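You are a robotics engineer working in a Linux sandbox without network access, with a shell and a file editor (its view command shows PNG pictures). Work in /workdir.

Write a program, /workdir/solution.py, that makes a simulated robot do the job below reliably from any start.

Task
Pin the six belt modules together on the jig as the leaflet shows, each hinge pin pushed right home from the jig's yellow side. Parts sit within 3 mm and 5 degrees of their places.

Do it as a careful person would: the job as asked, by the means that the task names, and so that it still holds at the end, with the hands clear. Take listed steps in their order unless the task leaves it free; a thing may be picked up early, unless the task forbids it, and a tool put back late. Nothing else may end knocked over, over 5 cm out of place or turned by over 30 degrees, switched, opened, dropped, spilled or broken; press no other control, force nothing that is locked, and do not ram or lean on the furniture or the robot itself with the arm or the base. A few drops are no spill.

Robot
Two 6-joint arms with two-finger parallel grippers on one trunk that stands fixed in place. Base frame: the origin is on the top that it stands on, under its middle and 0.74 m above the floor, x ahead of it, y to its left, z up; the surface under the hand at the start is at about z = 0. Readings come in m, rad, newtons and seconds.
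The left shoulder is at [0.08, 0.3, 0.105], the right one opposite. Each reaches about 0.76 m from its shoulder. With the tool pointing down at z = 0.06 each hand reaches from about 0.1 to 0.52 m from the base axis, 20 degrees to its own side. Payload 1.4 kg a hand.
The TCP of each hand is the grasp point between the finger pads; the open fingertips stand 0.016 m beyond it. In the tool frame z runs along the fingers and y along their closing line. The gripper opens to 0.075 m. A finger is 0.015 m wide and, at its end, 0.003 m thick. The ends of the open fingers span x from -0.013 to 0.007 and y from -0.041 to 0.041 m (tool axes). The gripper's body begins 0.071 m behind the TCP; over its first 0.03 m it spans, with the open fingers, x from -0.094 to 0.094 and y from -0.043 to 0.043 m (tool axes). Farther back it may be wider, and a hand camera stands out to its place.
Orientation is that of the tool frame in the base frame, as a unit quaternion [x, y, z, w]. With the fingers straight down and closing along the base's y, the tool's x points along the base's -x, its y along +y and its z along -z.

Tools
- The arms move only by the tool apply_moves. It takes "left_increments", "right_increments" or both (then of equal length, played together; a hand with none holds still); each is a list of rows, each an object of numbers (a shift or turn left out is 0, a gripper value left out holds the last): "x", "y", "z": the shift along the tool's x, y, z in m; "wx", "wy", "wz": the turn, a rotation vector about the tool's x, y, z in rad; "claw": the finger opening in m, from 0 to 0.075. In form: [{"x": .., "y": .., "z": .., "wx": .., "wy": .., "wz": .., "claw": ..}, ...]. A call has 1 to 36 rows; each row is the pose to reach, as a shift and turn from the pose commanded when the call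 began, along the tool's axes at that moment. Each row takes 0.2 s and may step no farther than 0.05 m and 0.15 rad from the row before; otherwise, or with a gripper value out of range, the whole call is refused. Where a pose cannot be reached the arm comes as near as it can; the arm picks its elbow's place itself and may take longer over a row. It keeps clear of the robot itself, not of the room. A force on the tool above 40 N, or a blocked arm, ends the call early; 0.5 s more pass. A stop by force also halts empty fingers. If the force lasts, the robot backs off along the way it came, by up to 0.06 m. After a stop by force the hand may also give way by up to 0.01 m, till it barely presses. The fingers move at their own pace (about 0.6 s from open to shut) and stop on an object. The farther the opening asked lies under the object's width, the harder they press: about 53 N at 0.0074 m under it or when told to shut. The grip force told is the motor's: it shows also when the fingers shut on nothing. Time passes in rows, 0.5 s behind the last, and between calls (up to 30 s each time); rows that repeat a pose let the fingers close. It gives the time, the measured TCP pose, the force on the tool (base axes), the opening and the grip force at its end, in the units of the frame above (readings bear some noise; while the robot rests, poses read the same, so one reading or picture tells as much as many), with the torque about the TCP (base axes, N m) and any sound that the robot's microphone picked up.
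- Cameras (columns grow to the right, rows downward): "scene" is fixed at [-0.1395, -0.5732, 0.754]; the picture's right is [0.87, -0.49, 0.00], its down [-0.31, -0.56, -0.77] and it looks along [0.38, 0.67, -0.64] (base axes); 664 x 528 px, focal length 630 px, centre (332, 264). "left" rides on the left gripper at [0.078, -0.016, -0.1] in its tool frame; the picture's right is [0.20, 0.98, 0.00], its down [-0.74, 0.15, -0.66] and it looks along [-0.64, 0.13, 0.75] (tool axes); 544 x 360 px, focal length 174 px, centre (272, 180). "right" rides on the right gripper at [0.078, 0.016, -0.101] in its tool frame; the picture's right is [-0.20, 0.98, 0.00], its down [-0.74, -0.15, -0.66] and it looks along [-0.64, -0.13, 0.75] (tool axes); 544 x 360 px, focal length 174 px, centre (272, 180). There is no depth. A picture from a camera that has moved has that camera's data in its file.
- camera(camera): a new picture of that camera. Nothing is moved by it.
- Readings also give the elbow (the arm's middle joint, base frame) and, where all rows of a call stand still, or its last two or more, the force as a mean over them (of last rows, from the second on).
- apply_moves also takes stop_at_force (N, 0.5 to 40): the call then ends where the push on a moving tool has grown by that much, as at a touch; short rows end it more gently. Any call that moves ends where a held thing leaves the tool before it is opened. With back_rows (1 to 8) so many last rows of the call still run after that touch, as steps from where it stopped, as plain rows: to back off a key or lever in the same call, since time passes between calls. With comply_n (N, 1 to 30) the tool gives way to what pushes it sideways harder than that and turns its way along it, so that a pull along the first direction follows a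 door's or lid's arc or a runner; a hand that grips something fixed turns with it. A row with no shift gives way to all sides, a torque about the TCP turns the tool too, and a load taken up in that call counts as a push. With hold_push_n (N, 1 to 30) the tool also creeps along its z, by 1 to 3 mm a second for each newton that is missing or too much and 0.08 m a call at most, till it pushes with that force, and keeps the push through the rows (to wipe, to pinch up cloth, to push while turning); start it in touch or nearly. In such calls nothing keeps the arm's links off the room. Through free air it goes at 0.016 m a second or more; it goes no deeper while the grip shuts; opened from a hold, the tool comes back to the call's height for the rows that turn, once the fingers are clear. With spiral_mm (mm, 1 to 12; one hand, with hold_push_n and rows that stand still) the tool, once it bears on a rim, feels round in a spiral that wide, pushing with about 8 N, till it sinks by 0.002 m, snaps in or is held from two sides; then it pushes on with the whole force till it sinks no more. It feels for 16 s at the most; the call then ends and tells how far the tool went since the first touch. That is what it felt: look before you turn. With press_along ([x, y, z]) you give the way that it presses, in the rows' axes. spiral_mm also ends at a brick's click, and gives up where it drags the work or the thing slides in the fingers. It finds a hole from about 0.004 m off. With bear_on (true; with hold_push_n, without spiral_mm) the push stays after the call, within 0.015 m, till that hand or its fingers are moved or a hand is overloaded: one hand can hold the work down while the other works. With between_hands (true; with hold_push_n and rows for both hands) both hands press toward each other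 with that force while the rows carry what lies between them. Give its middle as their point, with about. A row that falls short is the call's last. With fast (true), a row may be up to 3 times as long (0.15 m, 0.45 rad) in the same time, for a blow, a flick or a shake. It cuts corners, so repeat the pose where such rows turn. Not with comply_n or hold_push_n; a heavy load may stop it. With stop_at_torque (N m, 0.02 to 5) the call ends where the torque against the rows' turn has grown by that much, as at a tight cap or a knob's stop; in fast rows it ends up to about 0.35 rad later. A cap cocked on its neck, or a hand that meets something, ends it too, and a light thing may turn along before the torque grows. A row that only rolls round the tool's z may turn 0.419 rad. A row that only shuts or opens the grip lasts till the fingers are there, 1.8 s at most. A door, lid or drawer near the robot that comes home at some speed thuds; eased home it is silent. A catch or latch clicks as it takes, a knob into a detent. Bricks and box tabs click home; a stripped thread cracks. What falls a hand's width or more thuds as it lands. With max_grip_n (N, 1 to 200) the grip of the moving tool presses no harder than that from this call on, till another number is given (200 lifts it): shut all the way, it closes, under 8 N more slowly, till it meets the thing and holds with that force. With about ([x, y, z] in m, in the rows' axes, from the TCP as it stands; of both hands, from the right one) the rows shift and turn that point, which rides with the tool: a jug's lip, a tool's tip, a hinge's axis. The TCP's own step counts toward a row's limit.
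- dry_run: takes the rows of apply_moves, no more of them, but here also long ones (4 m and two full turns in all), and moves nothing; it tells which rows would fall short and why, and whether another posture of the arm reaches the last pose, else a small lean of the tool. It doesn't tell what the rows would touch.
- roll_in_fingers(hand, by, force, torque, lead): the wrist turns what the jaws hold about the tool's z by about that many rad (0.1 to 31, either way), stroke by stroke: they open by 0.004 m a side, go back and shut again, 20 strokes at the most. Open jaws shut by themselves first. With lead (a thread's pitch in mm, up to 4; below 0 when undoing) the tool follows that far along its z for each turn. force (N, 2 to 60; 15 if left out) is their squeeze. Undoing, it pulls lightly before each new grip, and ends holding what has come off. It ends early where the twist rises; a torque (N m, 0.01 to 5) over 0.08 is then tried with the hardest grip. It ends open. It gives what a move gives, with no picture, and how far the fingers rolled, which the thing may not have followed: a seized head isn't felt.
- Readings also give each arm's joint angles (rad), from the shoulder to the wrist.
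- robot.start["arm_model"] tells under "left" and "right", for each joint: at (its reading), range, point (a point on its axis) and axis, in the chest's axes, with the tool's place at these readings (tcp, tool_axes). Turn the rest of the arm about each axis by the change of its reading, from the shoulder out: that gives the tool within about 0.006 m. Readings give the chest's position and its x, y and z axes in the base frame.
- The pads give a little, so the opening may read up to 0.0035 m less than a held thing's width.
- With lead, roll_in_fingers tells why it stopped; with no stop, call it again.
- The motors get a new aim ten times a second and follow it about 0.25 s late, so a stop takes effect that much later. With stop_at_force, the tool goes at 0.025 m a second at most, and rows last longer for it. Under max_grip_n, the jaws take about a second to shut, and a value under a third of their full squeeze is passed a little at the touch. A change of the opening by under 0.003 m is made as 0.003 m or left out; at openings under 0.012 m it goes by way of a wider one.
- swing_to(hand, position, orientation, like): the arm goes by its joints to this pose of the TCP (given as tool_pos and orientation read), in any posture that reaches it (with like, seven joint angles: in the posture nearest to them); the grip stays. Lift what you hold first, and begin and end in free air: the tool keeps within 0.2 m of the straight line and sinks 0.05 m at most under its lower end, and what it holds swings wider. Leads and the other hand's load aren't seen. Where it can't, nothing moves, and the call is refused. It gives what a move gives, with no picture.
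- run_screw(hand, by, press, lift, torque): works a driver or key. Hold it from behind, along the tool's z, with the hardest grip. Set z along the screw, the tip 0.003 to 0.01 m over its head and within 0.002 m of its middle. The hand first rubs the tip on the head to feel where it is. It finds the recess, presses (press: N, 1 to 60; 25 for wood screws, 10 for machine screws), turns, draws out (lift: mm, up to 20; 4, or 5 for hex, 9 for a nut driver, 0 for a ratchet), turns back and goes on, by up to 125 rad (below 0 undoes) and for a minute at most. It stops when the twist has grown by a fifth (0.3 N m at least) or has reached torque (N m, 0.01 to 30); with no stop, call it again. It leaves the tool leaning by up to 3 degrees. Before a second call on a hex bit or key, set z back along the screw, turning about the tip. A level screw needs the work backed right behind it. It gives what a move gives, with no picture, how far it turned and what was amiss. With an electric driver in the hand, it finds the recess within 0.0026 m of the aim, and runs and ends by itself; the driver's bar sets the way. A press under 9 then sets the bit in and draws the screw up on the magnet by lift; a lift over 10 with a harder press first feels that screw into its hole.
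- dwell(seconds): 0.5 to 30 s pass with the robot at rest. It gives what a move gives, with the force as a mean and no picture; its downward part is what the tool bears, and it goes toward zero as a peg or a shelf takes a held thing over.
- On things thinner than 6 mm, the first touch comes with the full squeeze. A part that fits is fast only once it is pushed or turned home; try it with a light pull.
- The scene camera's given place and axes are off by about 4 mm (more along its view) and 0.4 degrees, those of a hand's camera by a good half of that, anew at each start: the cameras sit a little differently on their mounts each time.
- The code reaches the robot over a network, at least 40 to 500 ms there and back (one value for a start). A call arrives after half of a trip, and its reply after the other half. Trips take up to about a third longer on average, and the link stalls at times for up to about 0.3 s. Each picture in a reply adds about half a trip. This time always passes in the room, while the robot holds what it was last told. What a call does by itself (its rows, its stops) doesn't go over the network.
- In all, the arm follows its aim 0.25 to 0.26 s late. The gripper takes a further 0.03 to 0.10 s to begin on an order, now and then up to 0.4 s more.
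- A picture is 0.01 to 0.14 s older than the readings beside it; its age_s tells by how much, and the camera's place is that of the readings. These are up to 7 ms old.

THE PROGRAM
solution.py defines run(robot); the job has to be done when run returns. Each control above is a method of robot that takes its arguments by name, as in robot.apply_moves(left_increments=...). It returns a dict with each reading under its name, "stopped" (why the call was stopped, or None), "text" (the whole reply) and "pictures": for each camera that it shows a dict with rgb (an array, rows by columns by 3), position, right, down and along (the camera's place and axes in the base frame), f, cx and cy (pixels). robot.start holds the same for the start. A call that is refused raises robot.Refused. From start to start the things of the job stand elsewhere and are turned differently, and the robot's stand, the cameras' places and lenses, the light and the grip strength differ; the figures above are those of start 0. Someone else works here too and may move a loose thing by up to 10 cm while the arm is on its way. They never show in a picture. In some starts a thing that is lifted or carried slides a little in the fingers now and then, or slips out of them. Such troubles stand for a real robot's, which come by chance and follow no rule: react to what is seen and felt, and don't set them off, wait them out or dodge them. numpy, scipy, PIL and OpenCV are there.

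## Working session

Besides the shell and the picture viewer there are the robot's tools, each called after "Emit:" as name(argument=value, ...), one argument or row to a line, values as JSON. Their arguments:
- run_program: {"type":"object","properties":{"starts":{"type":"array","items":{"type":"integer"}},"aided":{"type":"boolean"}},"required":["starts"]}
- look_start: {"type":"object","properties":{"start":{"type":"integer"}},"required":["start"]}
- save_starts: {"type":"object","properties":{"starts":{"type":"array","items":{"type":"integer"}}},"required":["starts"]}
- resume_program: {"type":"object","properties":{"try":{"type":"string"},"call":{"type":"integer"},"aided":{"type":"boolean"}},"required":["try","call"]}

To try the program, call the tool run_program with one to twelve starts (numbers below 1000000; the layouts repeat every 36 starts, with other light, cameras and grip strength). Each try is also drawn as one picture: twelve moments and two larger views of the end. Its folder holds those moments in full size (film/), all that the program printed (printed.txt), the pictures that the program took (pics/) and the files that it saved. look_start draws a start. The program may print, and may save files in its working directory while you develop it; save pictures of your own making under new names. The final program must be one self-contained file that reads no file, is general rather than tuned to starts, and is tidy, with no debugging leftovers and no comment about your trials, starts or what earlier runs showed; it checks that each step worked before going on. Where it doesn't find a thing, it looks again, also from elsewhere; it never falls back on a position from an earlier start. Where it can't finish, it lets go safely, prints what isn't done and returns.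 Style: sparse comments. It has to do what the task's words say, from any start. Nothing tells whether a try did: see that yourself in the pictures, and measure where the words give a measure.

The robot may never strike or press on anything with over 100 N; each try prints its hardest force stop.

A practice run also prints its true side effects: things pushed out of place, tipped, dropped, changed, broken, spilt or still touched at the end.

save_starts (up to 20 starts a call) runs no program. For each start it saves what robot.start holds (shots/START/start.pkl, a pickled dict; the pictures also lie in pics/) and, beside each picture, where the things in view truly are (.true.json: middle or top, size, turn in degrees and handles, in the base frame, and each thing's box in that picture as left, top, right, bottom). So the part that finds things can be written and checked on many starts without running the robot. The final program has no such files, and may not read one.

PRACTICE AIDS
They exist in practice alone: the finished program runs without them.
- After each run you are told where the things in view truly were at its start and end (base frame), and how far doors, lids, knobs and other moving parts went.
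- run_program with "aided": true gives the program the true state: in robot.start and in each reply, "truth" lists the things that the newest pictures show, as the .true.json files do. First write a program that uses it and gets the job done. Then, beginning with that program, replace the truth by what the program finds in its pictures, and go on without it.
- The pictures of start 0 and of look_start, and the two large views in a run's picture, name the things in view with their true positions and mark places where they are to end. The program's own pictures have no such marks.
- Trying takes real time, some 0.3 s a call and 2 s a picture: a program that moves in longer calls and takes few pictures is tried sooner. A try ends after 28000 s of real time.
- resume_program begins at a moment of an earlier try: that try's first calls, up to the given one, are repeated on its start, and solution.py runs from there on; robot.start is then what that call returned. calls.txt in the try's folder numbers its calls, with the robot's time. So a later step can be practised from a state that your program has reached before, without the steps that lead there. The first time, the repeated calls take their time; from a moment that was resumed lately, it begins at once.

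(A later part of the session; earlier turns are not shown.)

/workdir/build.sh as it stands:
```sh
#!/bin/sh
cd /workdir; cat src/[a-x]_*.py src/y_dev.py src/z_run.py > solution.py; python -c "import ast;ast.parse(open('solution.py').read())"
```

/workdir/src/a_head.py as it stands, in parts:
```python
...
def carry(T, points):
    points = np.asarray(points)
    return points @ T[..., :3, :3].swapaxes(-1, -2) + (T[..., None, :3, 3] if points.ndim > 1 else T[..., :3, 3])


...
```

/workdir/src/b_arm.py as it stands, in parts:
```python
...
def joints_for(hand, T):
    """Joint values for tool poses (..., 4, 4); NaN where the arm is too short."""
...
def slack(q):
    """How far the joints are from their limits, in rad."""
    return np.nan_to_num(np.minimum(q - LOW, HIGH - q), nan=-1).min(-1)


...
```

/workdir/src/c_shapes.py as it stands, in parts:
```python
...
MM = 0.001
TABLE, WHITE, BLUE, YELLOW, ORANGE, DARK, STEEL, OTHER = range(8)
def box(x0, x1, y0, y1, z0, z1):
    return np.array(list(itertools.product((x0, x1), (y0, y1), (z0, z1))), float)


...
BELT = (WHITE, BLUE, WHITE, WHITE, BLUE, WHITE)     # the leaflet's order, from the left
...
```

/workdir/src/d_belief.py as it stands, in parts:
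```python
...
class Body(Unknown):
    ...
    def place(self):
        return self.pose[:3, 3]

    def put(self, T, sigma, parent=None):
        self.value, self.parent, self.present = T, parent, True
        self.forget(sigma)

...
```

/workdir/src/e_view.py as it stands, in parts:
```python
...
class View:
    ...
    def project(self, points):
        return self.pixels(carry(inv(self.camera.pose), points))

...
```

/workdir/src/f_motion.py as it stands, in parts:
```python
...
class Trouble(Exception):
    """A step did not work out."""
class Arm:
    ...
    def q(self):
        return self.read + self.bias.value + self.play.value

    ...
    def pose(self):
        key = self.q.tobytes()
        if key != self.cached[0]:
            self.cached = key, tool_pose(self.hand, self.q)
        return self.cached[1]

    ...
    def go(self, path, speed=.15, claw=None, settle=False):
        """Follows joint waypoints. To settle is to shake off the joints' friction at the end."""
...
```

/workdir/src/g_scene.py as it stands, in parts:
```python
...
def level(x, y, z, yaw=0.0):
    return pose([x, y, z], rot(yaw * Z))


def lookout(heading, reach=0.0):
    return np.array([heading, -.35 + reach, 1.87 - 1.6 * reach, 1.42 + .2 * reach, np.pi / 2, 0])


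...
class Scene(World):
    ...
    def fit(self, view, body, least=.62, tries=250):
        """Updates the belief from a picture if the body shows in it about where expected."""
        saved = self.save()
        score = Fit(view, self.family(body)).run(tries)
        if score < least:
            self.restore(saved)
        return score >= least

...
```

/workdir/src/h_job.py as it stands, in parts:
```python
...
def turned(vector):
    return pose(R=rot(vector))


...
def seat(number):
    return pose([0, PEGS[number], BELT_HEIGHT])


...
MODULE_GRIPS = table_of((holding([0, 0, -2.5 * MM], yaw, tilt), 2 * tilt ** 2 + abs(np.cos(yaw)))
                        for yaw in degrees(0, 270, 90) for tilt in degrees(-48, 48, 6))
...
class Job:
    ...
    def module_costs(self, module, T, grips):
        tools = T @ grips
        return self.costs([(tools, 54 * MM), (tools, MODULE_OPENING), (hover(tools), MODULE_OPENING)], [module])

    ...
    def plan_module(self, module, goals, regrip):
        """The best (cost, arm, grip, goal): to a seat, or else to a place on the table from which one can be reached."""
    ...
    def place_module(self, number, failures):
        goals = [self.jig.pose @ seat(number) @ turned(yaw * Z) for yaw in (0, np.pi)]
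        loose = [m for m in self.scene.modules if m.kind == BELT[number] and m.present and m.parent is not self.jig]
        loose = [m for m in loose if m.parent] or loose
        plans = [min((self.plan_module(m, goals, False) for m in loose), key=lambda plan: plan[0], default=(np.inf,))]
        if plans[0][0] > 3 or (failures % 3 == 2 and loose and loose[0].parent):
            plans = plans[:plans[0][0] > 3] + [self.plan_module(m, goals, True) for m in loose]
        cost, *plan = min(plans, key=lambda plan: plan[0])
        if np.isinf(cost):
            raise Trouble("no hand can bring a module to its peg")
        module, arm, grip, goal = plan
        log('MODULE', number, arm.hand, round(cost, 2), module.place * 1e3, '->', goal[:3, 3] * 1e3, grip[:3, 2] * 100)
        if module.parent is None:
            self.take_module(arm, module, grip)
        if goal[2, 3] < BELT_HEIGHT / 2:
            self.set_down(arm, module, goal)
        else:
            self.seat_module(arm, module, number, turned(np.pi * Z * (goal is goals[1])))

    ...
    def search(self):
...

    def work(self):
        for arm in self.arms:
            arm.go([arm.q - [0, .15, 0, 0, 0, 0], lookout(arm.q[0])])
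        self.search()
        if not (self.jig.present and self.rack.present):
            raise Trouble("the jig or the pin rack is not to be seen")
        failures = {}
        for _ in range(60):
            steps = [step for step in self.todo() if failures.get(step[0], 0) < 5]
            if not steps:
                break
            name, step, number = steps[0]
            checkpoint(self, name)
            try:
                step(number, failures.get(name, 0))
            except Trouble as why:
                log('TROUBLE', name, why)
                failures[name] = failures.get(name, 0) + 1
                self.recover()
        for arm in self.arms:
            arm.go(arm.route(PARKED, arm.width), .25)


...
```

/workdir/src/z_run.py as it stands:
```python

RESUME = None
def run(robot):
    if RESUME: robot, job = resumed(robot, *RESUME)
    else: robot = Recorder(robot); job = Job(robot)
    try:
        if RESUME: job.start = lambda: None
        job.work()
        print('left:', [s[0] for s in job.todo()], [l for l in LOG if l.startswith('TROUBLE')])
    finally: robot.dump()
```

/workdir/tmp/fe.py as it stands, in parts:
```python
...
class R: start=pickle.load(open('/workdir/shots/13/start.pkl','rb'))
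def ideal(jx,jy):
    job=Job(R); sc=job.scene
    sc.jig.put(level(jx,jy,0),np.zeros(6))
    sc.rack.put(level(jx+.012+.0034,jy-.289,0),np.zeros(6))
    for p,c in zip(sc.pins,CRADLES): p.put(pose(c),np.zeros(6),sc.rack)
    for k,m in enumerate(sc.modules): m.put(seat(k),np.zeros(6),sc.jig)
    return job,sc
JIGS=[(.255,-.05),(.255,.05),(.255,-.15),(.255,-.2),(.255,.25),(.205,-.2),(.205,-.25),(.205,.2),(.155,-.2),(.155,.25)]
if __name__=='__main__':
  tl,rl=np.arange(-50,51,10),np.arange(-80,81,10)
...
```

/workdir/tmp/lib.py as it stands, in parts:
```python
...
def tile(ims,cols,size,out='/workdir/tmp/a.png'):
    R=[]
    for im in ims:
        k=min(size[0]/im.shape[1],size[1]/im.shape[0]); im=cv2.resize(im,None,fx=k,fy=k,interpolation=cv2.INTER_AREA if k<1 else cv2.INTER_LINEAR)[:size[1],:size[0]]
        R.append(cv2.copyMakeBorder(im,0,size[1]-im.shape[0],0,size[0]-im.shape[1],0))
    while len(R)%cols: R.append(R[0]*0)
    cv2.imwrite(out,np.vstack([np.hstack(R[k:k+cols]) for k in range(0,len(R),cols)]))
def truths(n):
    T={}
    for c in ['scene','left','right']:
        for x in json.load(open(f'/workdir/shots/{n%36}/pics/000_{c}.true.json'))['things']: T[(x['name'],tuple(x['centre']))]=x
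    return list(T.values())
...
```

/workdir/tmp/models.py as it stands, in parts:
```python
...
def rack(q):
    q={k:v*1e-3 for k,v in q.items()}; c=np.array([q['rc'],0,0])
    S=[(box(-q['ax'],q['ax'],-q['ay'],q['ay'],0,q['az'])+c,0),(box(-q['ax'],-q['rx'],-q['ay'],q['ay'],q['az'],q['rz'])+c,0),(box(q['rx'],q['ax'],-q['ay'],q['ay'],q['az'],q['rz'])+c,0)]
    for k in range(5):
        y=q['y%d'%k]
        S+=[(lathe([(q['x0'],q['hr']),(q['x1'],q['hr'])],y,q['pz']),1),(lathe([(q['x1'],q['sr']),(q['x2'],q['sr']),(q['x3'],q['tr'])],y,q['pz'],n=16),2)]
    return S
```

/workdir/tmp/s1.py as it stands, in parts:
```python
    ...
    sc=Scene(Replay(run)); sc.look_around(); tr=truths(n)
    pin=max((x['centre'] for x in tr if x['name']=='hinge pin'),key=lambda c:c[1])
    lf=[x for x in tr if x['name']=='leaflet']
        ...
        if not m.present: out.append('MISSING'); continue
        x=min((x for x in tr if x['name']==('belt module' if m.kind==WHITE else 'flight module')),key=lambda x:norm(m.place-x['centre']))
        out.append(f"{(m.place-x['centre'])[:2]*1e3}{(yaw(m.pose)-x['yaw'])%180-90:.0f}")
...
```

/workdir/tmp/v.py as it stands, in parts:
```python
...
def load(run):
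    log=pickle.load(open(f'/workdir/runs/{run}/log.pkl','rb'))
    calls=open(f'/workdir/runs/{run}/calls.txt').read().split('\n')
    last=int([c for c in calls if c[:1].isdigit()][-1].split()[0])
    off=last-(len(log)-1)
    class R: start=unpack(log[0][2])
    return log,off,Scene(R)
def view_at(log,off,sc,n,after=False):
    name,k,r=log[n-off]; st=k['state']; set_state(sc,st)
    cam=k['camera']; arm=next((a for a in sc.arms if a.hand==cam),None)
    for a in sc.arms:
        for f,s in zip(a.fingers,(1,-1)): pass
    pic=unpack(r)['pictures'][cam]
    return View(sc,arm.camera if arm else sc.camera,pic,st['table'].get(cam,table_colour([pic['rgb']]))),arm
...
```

```bash
cd /workdir && python - <<'EOF'
p='/workdir/src/h_job.py'; s=open(p).read()
s=s.replace("""        plans = [min((self.plan_module(m, goals, False) for m in loose), key=lambda plan: plan[0], default=(np.inf,))]
        if plans[0][0] > 3 or (failures % 3 == 2 and loose and loose[0].parent):
            plans = plans[:plans[0][0] > 3] + [self.plan_module(m, goals, True) for m in loose]
        cost, *plan = min(plans, key=lambda plan: plan[0])
""","""        stuck = failures == 2 and any(m.parent for m in loose)
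        plans = [self.plan_module(m, goals, stuck) for m in loose]
        if all(plan[0] > 3 for plan in plans):
            plans += [self.plan_module(m, goals, True) for m in loose]
        cost, *plan = min(plans, key=lambda plan: plan[0], default=(np.inf,))
""")
s=s.replace("""    def work(self):
        for arm in self.arms:
            arm.go([arm.q - [0, .15, 0, 0, 0, 0], lookout(arm.q[0])])
        self.search()
        if not (self.jig.present and self.rack.present):
            raise Trouble("the jig or the pin rack is not to be seen")
""","""    def start(self):
        for arm in self.arms:
            arm.go([arm.q - [0, .15, 0, 0, 0, 0], lookout(arm.q[0])])
        self.search()
        if not (self.jig.present and self.rack.present):
            raise Trouble("the jig or the pin rack is not to be seen")

    def work(self):
        self.start()
""")
open(p,'w').write(s)
EOF
cat > tmp/fm.py <<'EOF'
exec(open('/workdir/tmp/fe.py').read().split("if __name__")[0])
def log(*a): pass
for n in map(int,sys.argv[1:]):
    T=truths(n); pins=[x for x in T if x['name']=='hinge pin']
    jx=pins[0]['centre'][0]-.012; jy=round((min(p['centre'][1] for p in pins)+.375)*20+(-.8 if n==17 else 0))/20
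    job,sc=ideal(jx,jy)
    for x in T:
        if x['name']=='leaflet':
            a=np.radians(x['yaw']+90); sc.leaflet.put(level(*x['centre'][:2],0,a)@pose([-.096,0,0]),np.zeros(6))
    for m in sc.modules: m.present=False; m.parent=None
    for x in T:
        if 'module' in x['name']:
            m=next(m for m in sc.modules if not m.present and m.kind==(BLUE if 'flight' in x['name'] else WHITE))
            m.put(level(*x['centre'][:2],.008,np.radians(x['yaw']+90)),np.zeros(6))
    out=[];t=time.time()
    for k in range(6):
        for rep in range(3):
            goals=[job.jig.pose@seat(k)@turned(y*Z) for y in (0,np.pi)]
            loose=[m for m in sc.modules if m.kind==BELT[k] and m.present and m.parent is None]
            if not loose: out.append('none'); break
            plans=[job.plan_module(m,goals,False) for m in loose]
            if all(p[0]>3 for p in plans): plans+=[job.plan_module(m,goals,True) for m in loose]
            c,m,arm,g,goal=min(plans,key=lambda p:p[0])
            relay=goal[2,3]<.02
            out.append(f"{k}{arm.hand[0]}{c:.1f}"+(f"R({m.place[0]:.2f},{m.place[1]:.2f})>({goal[0,3]:.2f},{goal[1,3]:.2f})" if relay or c>3 else ''))
            if np.isinf(c): m.put(seat(k),np.zeros(6),sc.jig); break
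            if relay: m.put(goal,np.zeros(6))
            else: m.put(seat(k),np.zeros(6),sc.jig); break
    print(n,(round(jx,3),jy),' '.join(out),'t%.0f'%(time.time()-t),flush=True)
EOF
(OMP_NUM_THREADS=1 python tmp/fm.py $(seq 0 17) > tmp/o1 2>&1 &  OMP_NUM_THREADS=1 python tmp/fm.py $(seq 18 35) > tmp/o2 2>&1; wait); cat tmp/o1 tmp/o2
```

```text
0 (0.205, 0.2) 0l0.3 1l0.0 2l0.0 3l0.0 4l0.0 5l0.0 t1
1 (0.255, -0.05) 0l0.0 1l0.0 2l0.0 3l0.0 4l0.1 5l0.3 t1
2 (0.255, 0.05) 0l0.0 1l0.0 2l0.0 3l0.0 4l0.0 5r0.3 t1
3 (0.205, -0.2) 0r0.0 1r0.0 2r0.0 3r0.2 4r0.8 5r1.2R(0.12,-0.13)>(0.30,-0.12) 5r0.2 t6
4 (0.255, 0.05) 0l0.0 1l0.0 2l0.0 3l0.0 4l0.0 none t1
5 (0.255, -0.15) 0r0.0 1l0.1 2r0.0 3r0.1 4r0.3 5l2.6 t1
6 (0.255, -0.2) 0r0.0 1l0.2 2r0.0 3r0.0 4l0.0R(0.33,0.25)>(0.15,-0.02) 4r0.0 5l0.0R(0.47,0.19)>(0.15,-0.02) 5r0.0 t11
7 (0.255, -0.05) 0l0.0 1l0.0 2l0.0 3l0.0 4l0.1 5l0.2 t1
8 (0.255, -0.2) 0r0.0 1l0.2 2r0.0 3r0.0 4l0.1R(0.33,0.25)>(0.35,-0.07) 4r0.0 5l0.1R(0.46,0.13)>(0.35,-0.07) 5r0.0 t9
9 (0.255, 0.25) 0l0.0 1l0.0 2l0.0 3l0.0 4l0.0 5l0.3 t1
10 (0.255, 0.05) 0l0.0 1l0.0 2l0.0 3l0.0 4l0.0 5r0.0 t1
11 (0.155, -0.2) 0r0.0 1l0.1 2l0.2 3l0.6 4r2.6R(0.13,0.20)>(0.30,-0.12) 4l2.2 5linfR(0.03,-0.11)>(0.15,-0.30) t9
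12 (0.255, -0.2) 0r0.0 1l0.2 2r0.0 3r0.0 4l1.2R(0.15,0.22)>(0.35,-0.12) 4r0.0 5r0.8 t5
13 (0.255, -0.05) 0l0.0 1l0.0 2l0.0 3l0.0 4l0.1 5l2.1R(0.16,0.30)>(0.15,-0.03) 5r0.3 t5
14 (0.155, 0.25) 0l2.1 1linfR(0.33,0.51)>(0.15,0.31) 2l3.0R(0.19,0.60)>(0.30,0.12) 2r3.0 3l1.8 4l0.1 5l1.1 t17
15 (0.255, 0.05) 0l0.0 1l0.0 2l0.0 3l0.0 4l0.0 5r0.1 t1
16 (0.255, -0.15) 0r0.0 1l0.1 2r0.0 3r0.1 4r0.6 5l2.6 t1
17 (0.255, 0.25) 0l0.0 1l0.0 2l0.0 3l0.0 4linfR(0.56,0.56)>(0.26,0.19) 5l0.2 t1
18 (0.255, 0.05) 0l0.0 1l0.0 2l0.0 3r0.1 4l1.5R(0.48,0.28)>(0.15,-0.03) 4l0.0 5l0.7R(0.17,0.37)>(0.30,0.27) 5l0.0 t11
19 (0.205, -0.25) 0r0.0 1r0.0 2r0.0 3r0.6 4r0.4 5l0.1R(0.31,0.24)>(0.30,-0.12) 5r0.0 t6
20 (0.255, -0.05) 0l0.0 1l0.0 2l0.0 3r0.1 4l0.1 5r0.6 t1
21 (0.255, -0.2) 0r0.0 1r0.0 2r0.0 3r0.1 4l0.1R(0.32,0.22)>(0.35,-0.07) 4r0.0 5l0.1R(0.42,0.17)>(0.35,-0.07) 5r0.0 t9
22 (0.255, 0.25) 0l0.0 1l0.0 2l0.0 3l0.0 4l0.0 5l0.0 t1
23 (0.255, -0.05) 0l0.0 1l0.0 2l0.0 3l0.0 4l0.1 5r0.1 t1
24 (0.255, -0.05) 0l0.0 1l0.0 2l0.2 3l2.6R(0.16,0.25)>(0.35,0.17) 3l0.1 4l0.1 none t5
25 (0.255, 0.05) 0l0.0 1l0.0 2l0.0 3l0.0 4l0.0 5l1.3R(0.13,0.38)>(0.30,0.27) 5l0.0 t5
26 (0.205, -0.2) 0r0.0 1r0.0 2l0.2 3r0.2 4l1.8 5r1.5 t1
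27 (0.255, -0.05) 0l0.0 1l0.0 2l0.0 3l0.1 4l0.1 5r0.8 t1
28 (0.205, -0.2) 0r0.0 1r0.0 2r0.1 3l0.4 4r0.2 5r2.3 t1
29 (0.255, 0.25) 0l0.0 1l0.0 2l0.0 3l0.2 4l0.0 5l1.4 t1
30 (0.255, -0.05) 0l0.0 1l0.7 2l0.0 3l0.0 4l0.2R(0.21,0.34)>(0.15,-0.08) 4r0.1 5r0.1 t6
31 (0.255, -0.2) 0r0.0 1l0.2 2r0.0 3r0.5 4l0.1R(0.31,0.23)>(0.35,-0.07) 4r0.0 5l0.1R(0.46,0.16)>(0.35,-0.07) 5r0.0 t8
32 (0.255, -0.2) 0r0.0 1r0.1 2r0.0 3r0.0 4l0.1R(0.25,0.23)>(0.35,-0.07) 4r0.0 5l0.1R(0.41,0.20)>(0.35,-0.07) 5r0.0 t8
33 (0.255, -0.05) 0l0.0 1l0.0 2l0.0 3l1.0 4l0.1 5l1.1R(0.18,0.30)>(0.25,0.17) 5l0.2 t6
34 (0.255, -0.05) 0l0.0 1l0.0 2l0.0 3l0.0 none 5l0.2 t1
35 (0.255, -0.05) 0l0.0 1l0.0 2l0.0 3l0.0 4l1.5 5l0.4 t1
```

```bash
cd /workdir && cat > tmp/f17.py <<'EOF'
exec(open('/workdir/tmp/fe.py').read().split("if __name__")[0])
job,sc=ideal(.255,.25)
T=truths(17); x=[x for x in T if x['name']=='flight module' and x['centre'][0]>.5][0]; print(x, [x for x in T if x['name']=='leaflet'])
m=sc.modules[4]; m.put(level(*x['centre'][:2],.008,np.radians(x['yaw']+90)),np.zeros(6))
print(job.module_costs(m,m.pose,MODULE_GRIPS[0])[0].reshape(4,-1))
q=joints_for('left',m.pose@MODULE_GRIPS[0]); print((slack(q)*100).reshape(4,-1)); print((q[:,2]*100).reshape(4,-1))
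EOF
OMP_NUM_THREADS=1 python tmp/f17.py; ./build.sh
```

```text
{'name': 'flight module', 'centre': [0.557, 0.561, 0.022], 'size': [0.054, 0.055, 0.044], 'yaw': -47.0, 'tilt': 0, 'foot_top_z': [0.0, 0.044]} [{'name': 'leaflet', 'centre': [0.455, 0.215, 0.133], 'size': [0.42, 0.193, 0.265], 'yaw': -78.0, 'tilt': 0, 'foot_top_z': [0.0, 0.265], 'box': [465, 83, 544, 199]}]
[[inf 0.7 0.1 0.  0.  inf inf inf inf inf inf inf inf inf inf inf inf]
 [inf inf inf inf inf inf inf inf inf inf inf inf inf inf inf inf inf]
 [inf inf inf inf inf inf inf inf inf inf inf inf inf inf inf inf inf]
 [inf inf inf inf inf inf inf inf inf inf inf inf inf inf inf inf inf]]
[[ 129.5  124.2  103.    80.4   53.1 -100.  -100.  -100.  -100.  -100.  -100.  -100.  -100.  -100.  -100.  -100.  -100. ]
 [-100.  -100.  -100.  -100.  -100.  -100.  -100.  -100.  -100.  -100.  -100.  -100.  -100.  -100.  -100.  -100.  -100. ]
 [-100.  -100.  -100.  -100.  -100.  -100.  -100.  -100.  -100.   -78.4  -77.8  -77.5  -77.6  -78.2  -79.1  -80.6  -82.6]
 [-100.  -100.  -100.  -100.  -100.  -100.  -100.  -100.  -100.  -100.  -100.  -100.  -100.  -100.  -100.  -100.  -100. ]]
[[160.1 144.1 125.2 102.   68.5   nan   nan   nan   nan   nan   nan   nan   nan   nan   nan   nan   nan]
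 [  nan   nan   nan   nan   nan   nan   nan   nan   nan   nan   nan   nan   nan   nan   nan   nan   nan]
 [  nan   nan   nan   nan   nan   nan   nan   nan   nan  79.1 108.5 130.1 148.  163.2 176.4 187.7 197.1]
 [  nan   nan   nan   nan   nan   nan   nan   nan   nan   nan   nan   nan   nan   nan   nan   nan   nan]]
```

Emit:
run_program(
  starts=[13],
  aided=true,
)

```text
start 13: the program crashed; ended at 405 s after 178 calls; force stops 2, the hardest at 47 N; side effects: none; picture: runs/016_start13/film.png
truly, at the start (base frame, m): belt module middle [0.21, 0.149, 0.008], turned 53.0 degrees; flight module middle [0.304, 0.207, 0.022], turned 25.0 degrees; belt module middle [0.333, 0.11, 0.008], turned 117.0 degrees; belt module middle [0.164, 0.304, 0.008], turned 149.0 degrees; flight module middle [0.273, 0.398, 0.022], turned 51.0 degrees; belt module middle [0.376, 0.368, 0.008], turned -30.0 degrees; hinge pin middle [0.267, -0.253, 0.021], turned -90.0 degrees; hinge pin middle [0.267, -0.298, 0.021], turned -90.0 degrees; hinge pin middle [0.267, -0.339, 0.021], turned -90.0 degrees; hinge pin middle [0.267, -0.384, 0.021], turned -90.0 degrees; hinge pin middle [0.267, -0.425, 0.021], turned -90.0 degrees; leaflet middle [0.518, -0.022, 0.133], turned -86.0 degrees
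truly, at the end (base frame, m): belt module middle [0.255, 0.045, 0.044], turned 90.0 degrees; flight module middle [0.255, -0.107, 0.058], turned -90.0 degrees; belt module middle [0.255, -0.031, 0.044], turned 90.0 degrees; belt module middle [0.255, -0.145, 0.044], turned -90.0 degrees; flight module middle [0.255, 0.007, 0.058], turned -90.0 degrees; belt module middle [0.255, -0.069, 0.044], turned -90.0 degrees; hinge pin middle [0.267, -0.253, 0.021], turned -90.0 degrees; hinge pin middle [0.267, -0.298, 0.021], turned -90.0 degrees; hinge pin middle [0.267, -0.339, 0.021], turned -90.0 degrees; hinge pin middle [0.267, -0.384, 0.021], turned -90.0 degrees; hinge pin middle [0.267, -0.425, 0.021], turned -90.0 degrees; leaflet middle [0.518, -0.022, 0.133], turned -86.0 degrees
Traceback (most recent call last):
  File "solution.py", line 1578, in work
    step(number, failures.get(name, 0))
    ~~~~^^^^^^^^^^^^^^^^^^^^^^^^^^^^^^^
  File "solution.py", line 1525, in pin_hinge
    self.lift_pin(arm, pin)
    ~~~~~~~~~~~~~^^^^^^^^^^
  File "solution.py", line 1448, in lift_pin
    arm.slide(raised(arm.pose, ABOVE), hover(arm.pose))
    ~~~~~~~~~^^^^^^^^^^^^^^^^^^^^^^^^^^^^^^^^^^^^^^^^^^
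  File "solution.py", line 879, in slide
    self.go(rows, speed, claw, settle)
    ~~~~~~~^^^^^^^^^^^^^^^^^^^^^^^^^^^
  File "solution.py", line 831, in go
    self.send(rows, claw)
    ~~~~~~~~~^^^^^^^^^^^^
  File "solution.py", line 809, in send
    raise Trouble(f"the {self.hand} arm was stopped: {reply['stopped'] or 'out of reach'}")
<run_path>.Trouble: the right arm was stopped: stopped in row 5 (right hand): the force on the tool passed its limit at 47 N (the readings are from after the stop); the commanded pose is now the measured one

During handling of the above exception, another exception occurred:

Traceback (most recent call last):
  File "solution.py", line 1663, in run
    job.work()
    ~~~~~~~~^^
  File "solution.py", line 1582, in work
    self.recover()
    ~~~~~~~~~~~~^^
  File "solution.py", line 1549, in recover
    arm.slide(drawn(arm.pose, 10 * MM), raised(drawn(arm.pose, 10 * MM), 30 * MM))
    ~~~~~~~~~^^^^^^^^^^^^^^^^^^^^^^^^^^^^^^^^^^^^^^^^^^^^^^^^^^^^^^^^^^^^^^^^^^^^^
  File "solution.py", line 879, in slide
    self.go(rows, speed, claw, settle)
    ~~~~~~~^^^^^^^^^^^^^^^^^^^^^^^^^^^
  File "solution.py", line 831, in go
    self.send(rows, claw)
    ~~~~~~~~~^^^^^^^^^^^^
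  File "solution.py", line 809, in send
    raise Trouble(f"the {self.hand} arm was stopped: {reply['stopped'] or 'out of reach'}")
<run_path>.Trouble: the right arm was stopped: stopped in row 5 (right hand): the force on the tool passed its limit at 43 N (the readings are from after the stop); the commanded pose is now the measured one
```

```bash
cd /workdir && grep -v '\] \(jig\|rack\) ok' runs/016_start13/log.txt | tail -52 | cut -c1-200; OMP_NUM_THREADS=1 python tmp/v.py 016_start13 169 171 174 -c -f
```

```text
CHECKPOINT module 6 is not on the jig 125
MODULE 5 left 2.27 [158.4 310.1   8. ] -> [150.  -15.7   8. ] [-20.8   0.  -97.8]
      [128] 1 ok e0.81 c0.91 n410 [-0.2 -0.3 -1.7 -2.7 -0.7 -0.1]
      [130] 1 ok e0.83 c0.86 n470 [-0.3  0.4  0.4 -1.  -1.1  0. ]
   miss [ 0.7  0.2  1.2  8.4 -2.4  0.2]
   width 0.0528
      [134] 1 ok e0.75 c0.71 n482 
   load True 0.23
      [134] 1 ok e0.74 c0.72 n482 
      [137] 1 ok e0.80 c0.74 n482 
   load True 0.08
      [137] 1 ok e0.81 c0.74 n481 
CHECKPOINT module 6 is not on the jig 140
MODULE 5 right 0.22 [150.  -15.7   8. ] -> [ 254.1 -143.4   43.2] [ -0.  -10.5 -99.5]
      [145] 1 ok e0.80 c0.78 n365 [-0.   0.   0.  -0.   0.1  0. ]
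      [147] 1 ok e0.71 c0.66 n414 [-0.1  0.1  0.  -0.2 -0.1  0.1]
   miss [ 1.2  0.3  0.2  3.9 -4.1 -5.8]
   width 0.0539
      [151] 1 ok e0.68 c0.74 n388 
   load True 0.61
      [151] 1 ok e0.68 c0.71 n388 
      [153] 1 ok e0.64 c0.59 n390 
   load True 0.44
      [153] 1 ok e0.62 c0.59 n384 
      [155] 1 ok e0.73 c0.60 n413 
   load True 0.94
      [155] 1 ok e0.61 c0.58 n404 
   miss [-0.6  1.6 -0.1  2.3  0.5  1.7]
      [157] 1 ok e0.74 c0.54 n412 
   load True 0.93
      [157] 1 ok e0.64 c0.53 n404 
   miss [ 1.   0.8  0.1 -2.3 -6.5 -0.2]
      [159] 1 ok e0.73 c0.51 n413 
   load True 0.86
      [159] 1 ok e0.61 c0.50 n405 
   miss [ 0.6  0.   0.  -5.7  1.1 -2.9]
      [161] 1 ok e0.73 c0.56 n414 
   load True 0.8
      [161] 1 ok e0.61 c0.56 n406 
   miss [ 0.   0.  -0.4 -0.9  2.1  1. ]
   seat 0.01 [ 0.4  0.6  0.4  1.4 -0.8  2. ]
   seat -0.0015 [ 0.2 -0.2 -1.9  0.1 -0.3  1.9]
      [166] 1 ok e0.85 c0.82 n352 
   seated True [ 0.2 -0.7  1.8 37.9 18.1 10.9]
CHECKPOINT pin 5 is not home 166
PIN 4 right 0.3 pin [ 267.1 -251.2   21.1] grip 5 rolls 0 0 0.02
   miss [-0.4 -0.1  0.7 -0.4 -3.2  5.4]
   at pin [-0.9 -0.2  0.3  0.4  4.9  2.2]
   width 0.013
   !! 177 apply_moves stopped in row 5 (right hand): the force on the tool passed its limit at 47 N (the readings are from after the stop); the commanded pose is now the measured one {'stopped in row 
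TROUBLE pin 5 is not home the right arm was stopped: stopped in row 5 (right hand): the force on the tool passed its limit at 47 N (the readings are from after the stop); the commanded pose is now the
   !! 178 apply_moves stopped in row 5 (right hand): the force on the tool passed its limit at 43 N (the readings are from after the stop); the commanded pose is now the measured one {'stopped in row Traceback (most recent call last):
  File "/workdir/tmp/v.py", line 22, in <module>
    v,arm=view_at(log,off,sc,n)
          ~~~~~~~^^^^^^^^^^^^^^
  File "/workdir/tmp/v.py", line 12, in view_at
    name,k,r=log[n-off]; st=k['state']; set_state(sc,st)
                            ~^^^^^^^^^
KeyError: 'state'
```

```bash
cd /workdir && grep camera runs/016_start13/calls.txt | tail -5;  OMP_NUM_THREADS=1 python tmp/v.py 016_start13 155 166 172 175 -c -f; cp tmp/a.png tmp/b.png; cat > tmp/lug.py <<'EOF'
sys_argv=None
exec(open('/workdir/tmp/v.py').read().split("if __name__")[0])
ims=[]
for run,n in (('010_start13',127),('013_start13',129),('013_start13',131),('010_start13',123)):
    log,off,sc=load(run); v,arm=view_at(log,off,sc,n); sc.fit(v,sc.rack)
    s=16; im=cv2.resize(((v.rgb[:,:,::-1]/255.)**.45*255).astype(np.uint8),None,fx=s,fy=s,interpolation=cv2.INTER_CUBIC)
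    for y0,y1 in ((3.2,6.5),(-6.5,-3.2)):
        B=box(-23.5,-17.5,86+y0,86+y1,18,24)*MM; u=(v.project(carry(sc.rack.pose,B))+.5)*s
        for i in range(8):
            for b in (1,2,4):
                if i&b==0: cv2.line(im,tuple(u[i].astype(int)),tuple(u[i|b].astype(int)),(255,0,255),1)
    c=((v.project(carry(sc.rack.pose,[[-.0205,.086,.021]]))[0])*s).astype(int)
    ims.append(im[max(c[1]-250,0):c[1]+250,max(c[0]-330,0):c[0]+330])
tile(ims,2,(660,500))
EOF
OMP_NUM_THREADS=1 python tmp/lug.py
```

```text
161 372.6 s camera
166 380.7 s camera
168 387.2 s camera
170 392.1 s camera
175 398.4 s cameraTraceback (most recent call last):
  File "/workdir/tmp/v.py", line 22, in <module>
    v,arm=view_at(log,off,sc,n)
          ~~~~~~~^^^^^^^^^^^^^^
  File "/workdir/tmp/v.py", line 12, in view_at
    name,k,r=log[n-off]; st=k['state']; set_state(sc,st)
                            ~^^^^^^^^^
KeyError: 'state'
```

View /workdir/tmp/a.png

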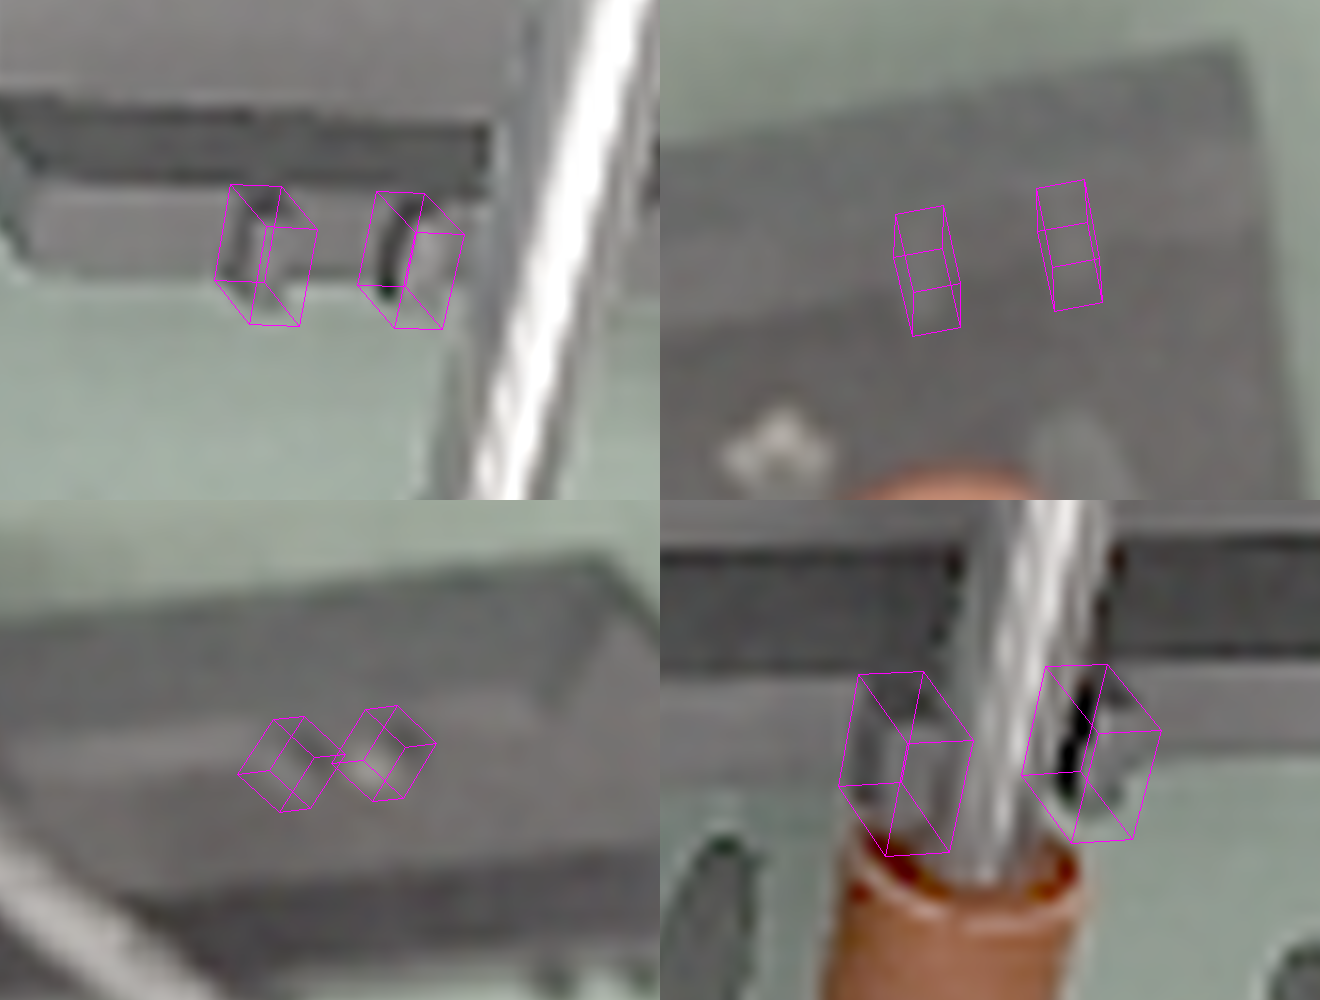

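View /workdir/tmp/b.png

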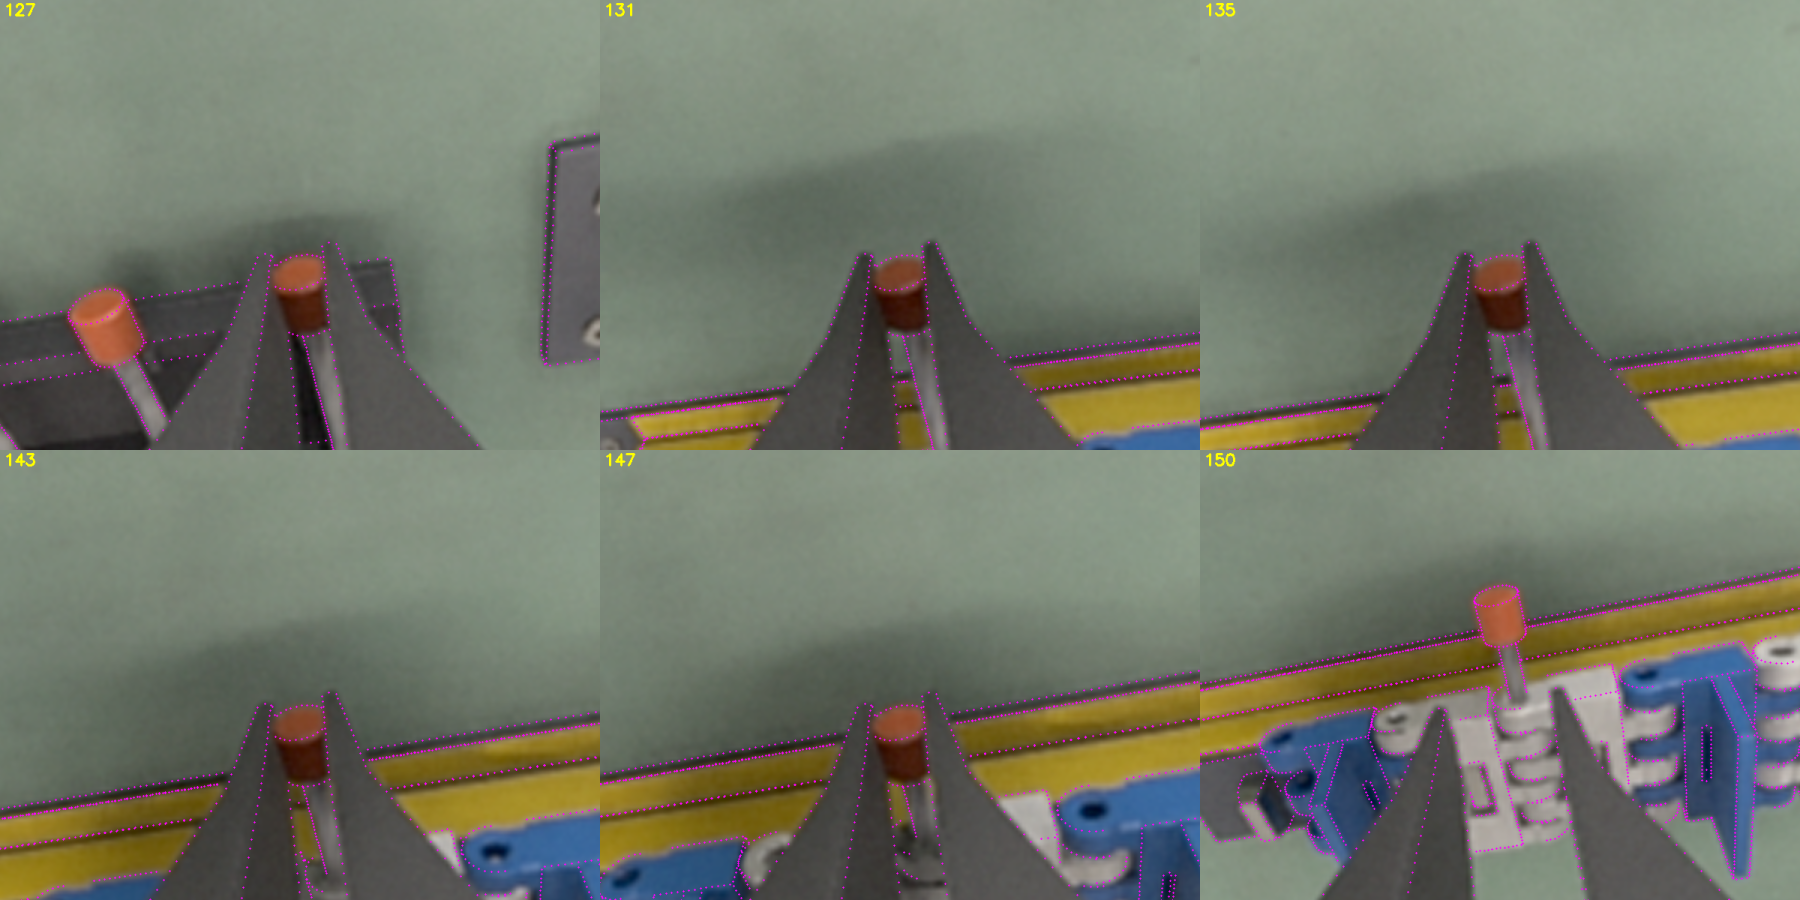

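```bash
cd /workdir && ls -la . src tmp | head -120 && cat build.sh && wc -l src/*
```

```text
.:
total 124
drwxr-xr-x  8 agent agent  4096 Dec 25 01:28 .
drwxr-xr-x 22 root  root   4096 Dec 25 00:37 ..
-rwxr-xr-x  1 agent agent   144 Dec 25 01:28 build.sh
-rw-r--r--  1 agent agent  7836 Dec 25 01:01 cal.py
drwxr-xr-x  2 agent agent  4096 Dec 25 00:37 pics
drwxr-xr-x 28 agent agent  4096 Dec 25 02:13 runs
drwxr-xr-x 38 agent agent  4096 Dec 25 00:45 shots
-rw-r--r--  1 agent agent 80462 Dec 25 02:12 solution.py
drwxr-xr-x  2 agent agent  4096 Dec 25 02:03 src
drwxr-xr-x  3 agent agent  4096 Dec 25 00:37 start0
drwxr-xr-x  2 agent agent  4096 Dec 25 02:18 tmp

src:
total 104
drwxr-xr-x 2 agent agent  4096 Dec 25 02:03 .
drwxr-xr-x 8 agent agent  4096 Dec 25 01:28 ..
-rw-r--r-- 1 agent agent  1214 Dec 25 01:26 a_head.py
-rw-r--r-- 1 agent agent  2747 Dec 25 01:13 b_arm.py
-rw-r--r-- 1 agent agent  6350 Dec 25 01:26 c_shapes.py
-rw-r--r-- 1 agent agent  3673 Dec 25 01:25 d_belief.py
-rw-r--r-- 1 agent agent 15343 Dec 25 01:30 e_view.py
-rw-r--r-- 1 agent agent 12581 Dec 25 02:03 f_motion.py
-rw-r--r-- 1 agent agent 11098 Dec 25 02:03 g_scene.py
-rw-r--r-- 1 agent agent 23542 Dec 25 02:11 h_job.py
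-rw-r--r-- 1 agent agent  3585 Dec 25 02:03 y_dev.py
-rw-r--r-- 1 agent agent   329 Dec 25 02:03 z_run.py

tmp:
total 75252
drwxr-xr-x 2 agent agent     4096 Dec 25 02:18 .
drwxr-xr-x 8 agent agent     4096 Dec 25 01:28 ..
-rw-r--r-- 1 agent agent   745348 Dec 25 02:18 a.png
-rw-r--r-- 1 agent agent     1244 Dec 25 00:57 an1.py
-rw-r--r-- 1 agent agent  1352667 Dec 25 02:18 b.png
-rw-r--r-- 1 agent agent     1695 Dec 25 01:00 c1.py
-rw-r--r-- 1 agent agent     1206 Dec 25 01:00 c2.py
-rw-r--r-- 1 agent agent      829 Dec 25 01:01 c3.py
-rw-r--r-- 1 agent agent     1670 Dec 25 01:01 c4.py
-rw-r--r-- 1 agent agent      809 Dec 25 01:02 c5.py
-rw-r--r-- 1 agent agent     1064 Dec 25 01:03 c6.py
-rw-r--r-- 1 agent agent     1158 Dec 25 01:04 c7.py
-rw-r--r-- 1 agent agent     1722 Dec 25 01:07 c8.py
-rw-r--r-- 1 agent agent      906 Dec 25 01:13 d1.py
-rw-r--r-- 1 agent agent      699 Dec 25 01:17 d2.py
-rw-r--r-- 1 agent agent     1275 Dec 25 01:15 e1.py
-rw-r--r-- 1 agent agent     3129 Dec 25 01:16 f1.py
-rw-r--r-- 1 agent agent      495 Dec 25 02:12 f17.py
-rw-r--r-- 1 agent agent     1752 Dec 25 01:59 fe.py
-rw-r--r-- 1 agent agent     1732 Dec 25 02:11 fm.py
-rw-r--r-- 1 agent agent      671 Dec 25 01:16 fp.pkl
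-rw-r--r-- 1 agent agent     1200 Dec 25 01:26 g1.py
-rw-r--r-- 1 agent agent     1165 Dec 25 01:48 j1.py
-rw-r--r-- 1 agent agent     1092 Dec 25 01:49 j2.py
-rw-r--r-- 1 agent agent      607 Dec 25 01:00 jp.pkl
-rw-r--r-- 1 agent agent 56218029 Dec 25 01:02 jv.pkl
-rw-r--r-- 1 agent agent      607 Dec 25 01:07 kin.py
-rw-r--r-- 1 agent agent      621 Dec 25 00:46 lay.py
-rw-r--r-- 1 agent agent     1055 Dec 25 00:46 lf.py
-rw-r--r-- 1 agent agent     2081 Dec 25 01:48 lib.py
-rw-r--r-- 1 agent agent      839 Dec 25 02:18 lug.py
-rw-r--r-- 1 agent agent     2776 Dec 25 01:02 models.py
-rw-r--r-- 1 agent agent     1356 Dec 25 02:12 o1
-rw-r--r-- 1 agent agent     1415 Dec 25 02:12 o2
-rw-r--r-- 1 agent agent     1755 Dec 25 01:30 s1.py
-rw-r--r-- 1 agent agent      816 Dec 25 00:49 sheet.py
-rw-r--r-- 1 agent agent  3255848 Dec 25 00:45 sheet0.png
-rw-r--r-- 1 agent agent  3048453 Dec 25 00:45 sheet1.png
-rw-r--r-- 1 agent agent  3058495 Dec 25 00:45 sheet2.png
-rw-r--r-- 1 agent agent  3065641 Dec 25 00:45 sheet3.png
-rw-r--r-- 1 agent agent  3115219 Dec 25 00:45 sheet4.png
-rw-r--r-- 1 agent agent  3027596 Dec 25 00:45 sheet5.png
-rw-r--r-- 1 agent agent     1380 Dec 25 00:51 top.py
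-rw-r--r-- 1 agent agent     1762 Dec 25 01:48 v.py
-rw-r--r-- 1 agent agent      350 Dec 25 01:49 z_pin.py
-rw-r--r-- 1 agent agent      678 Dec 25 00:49 zoom.py
#!/bin/sh
cd /workdir; cat src/[a-x]_*.py src/y_dev.py src/z_run.py > solution.py; python -c "import ast;ast.parse(open('solution.py').read())"
   58 src/a_head.py
   64 src/b_arm.py
  128 src/c_shapes.py
  111 src/d_belief.py
  289 src/e_view.py
  246 src/f_motion.py
  219 src/g_scene.py
  473 src/h_job.py
   67 src/y_dev.py
   10 src/z_run.py
 1665 total
```

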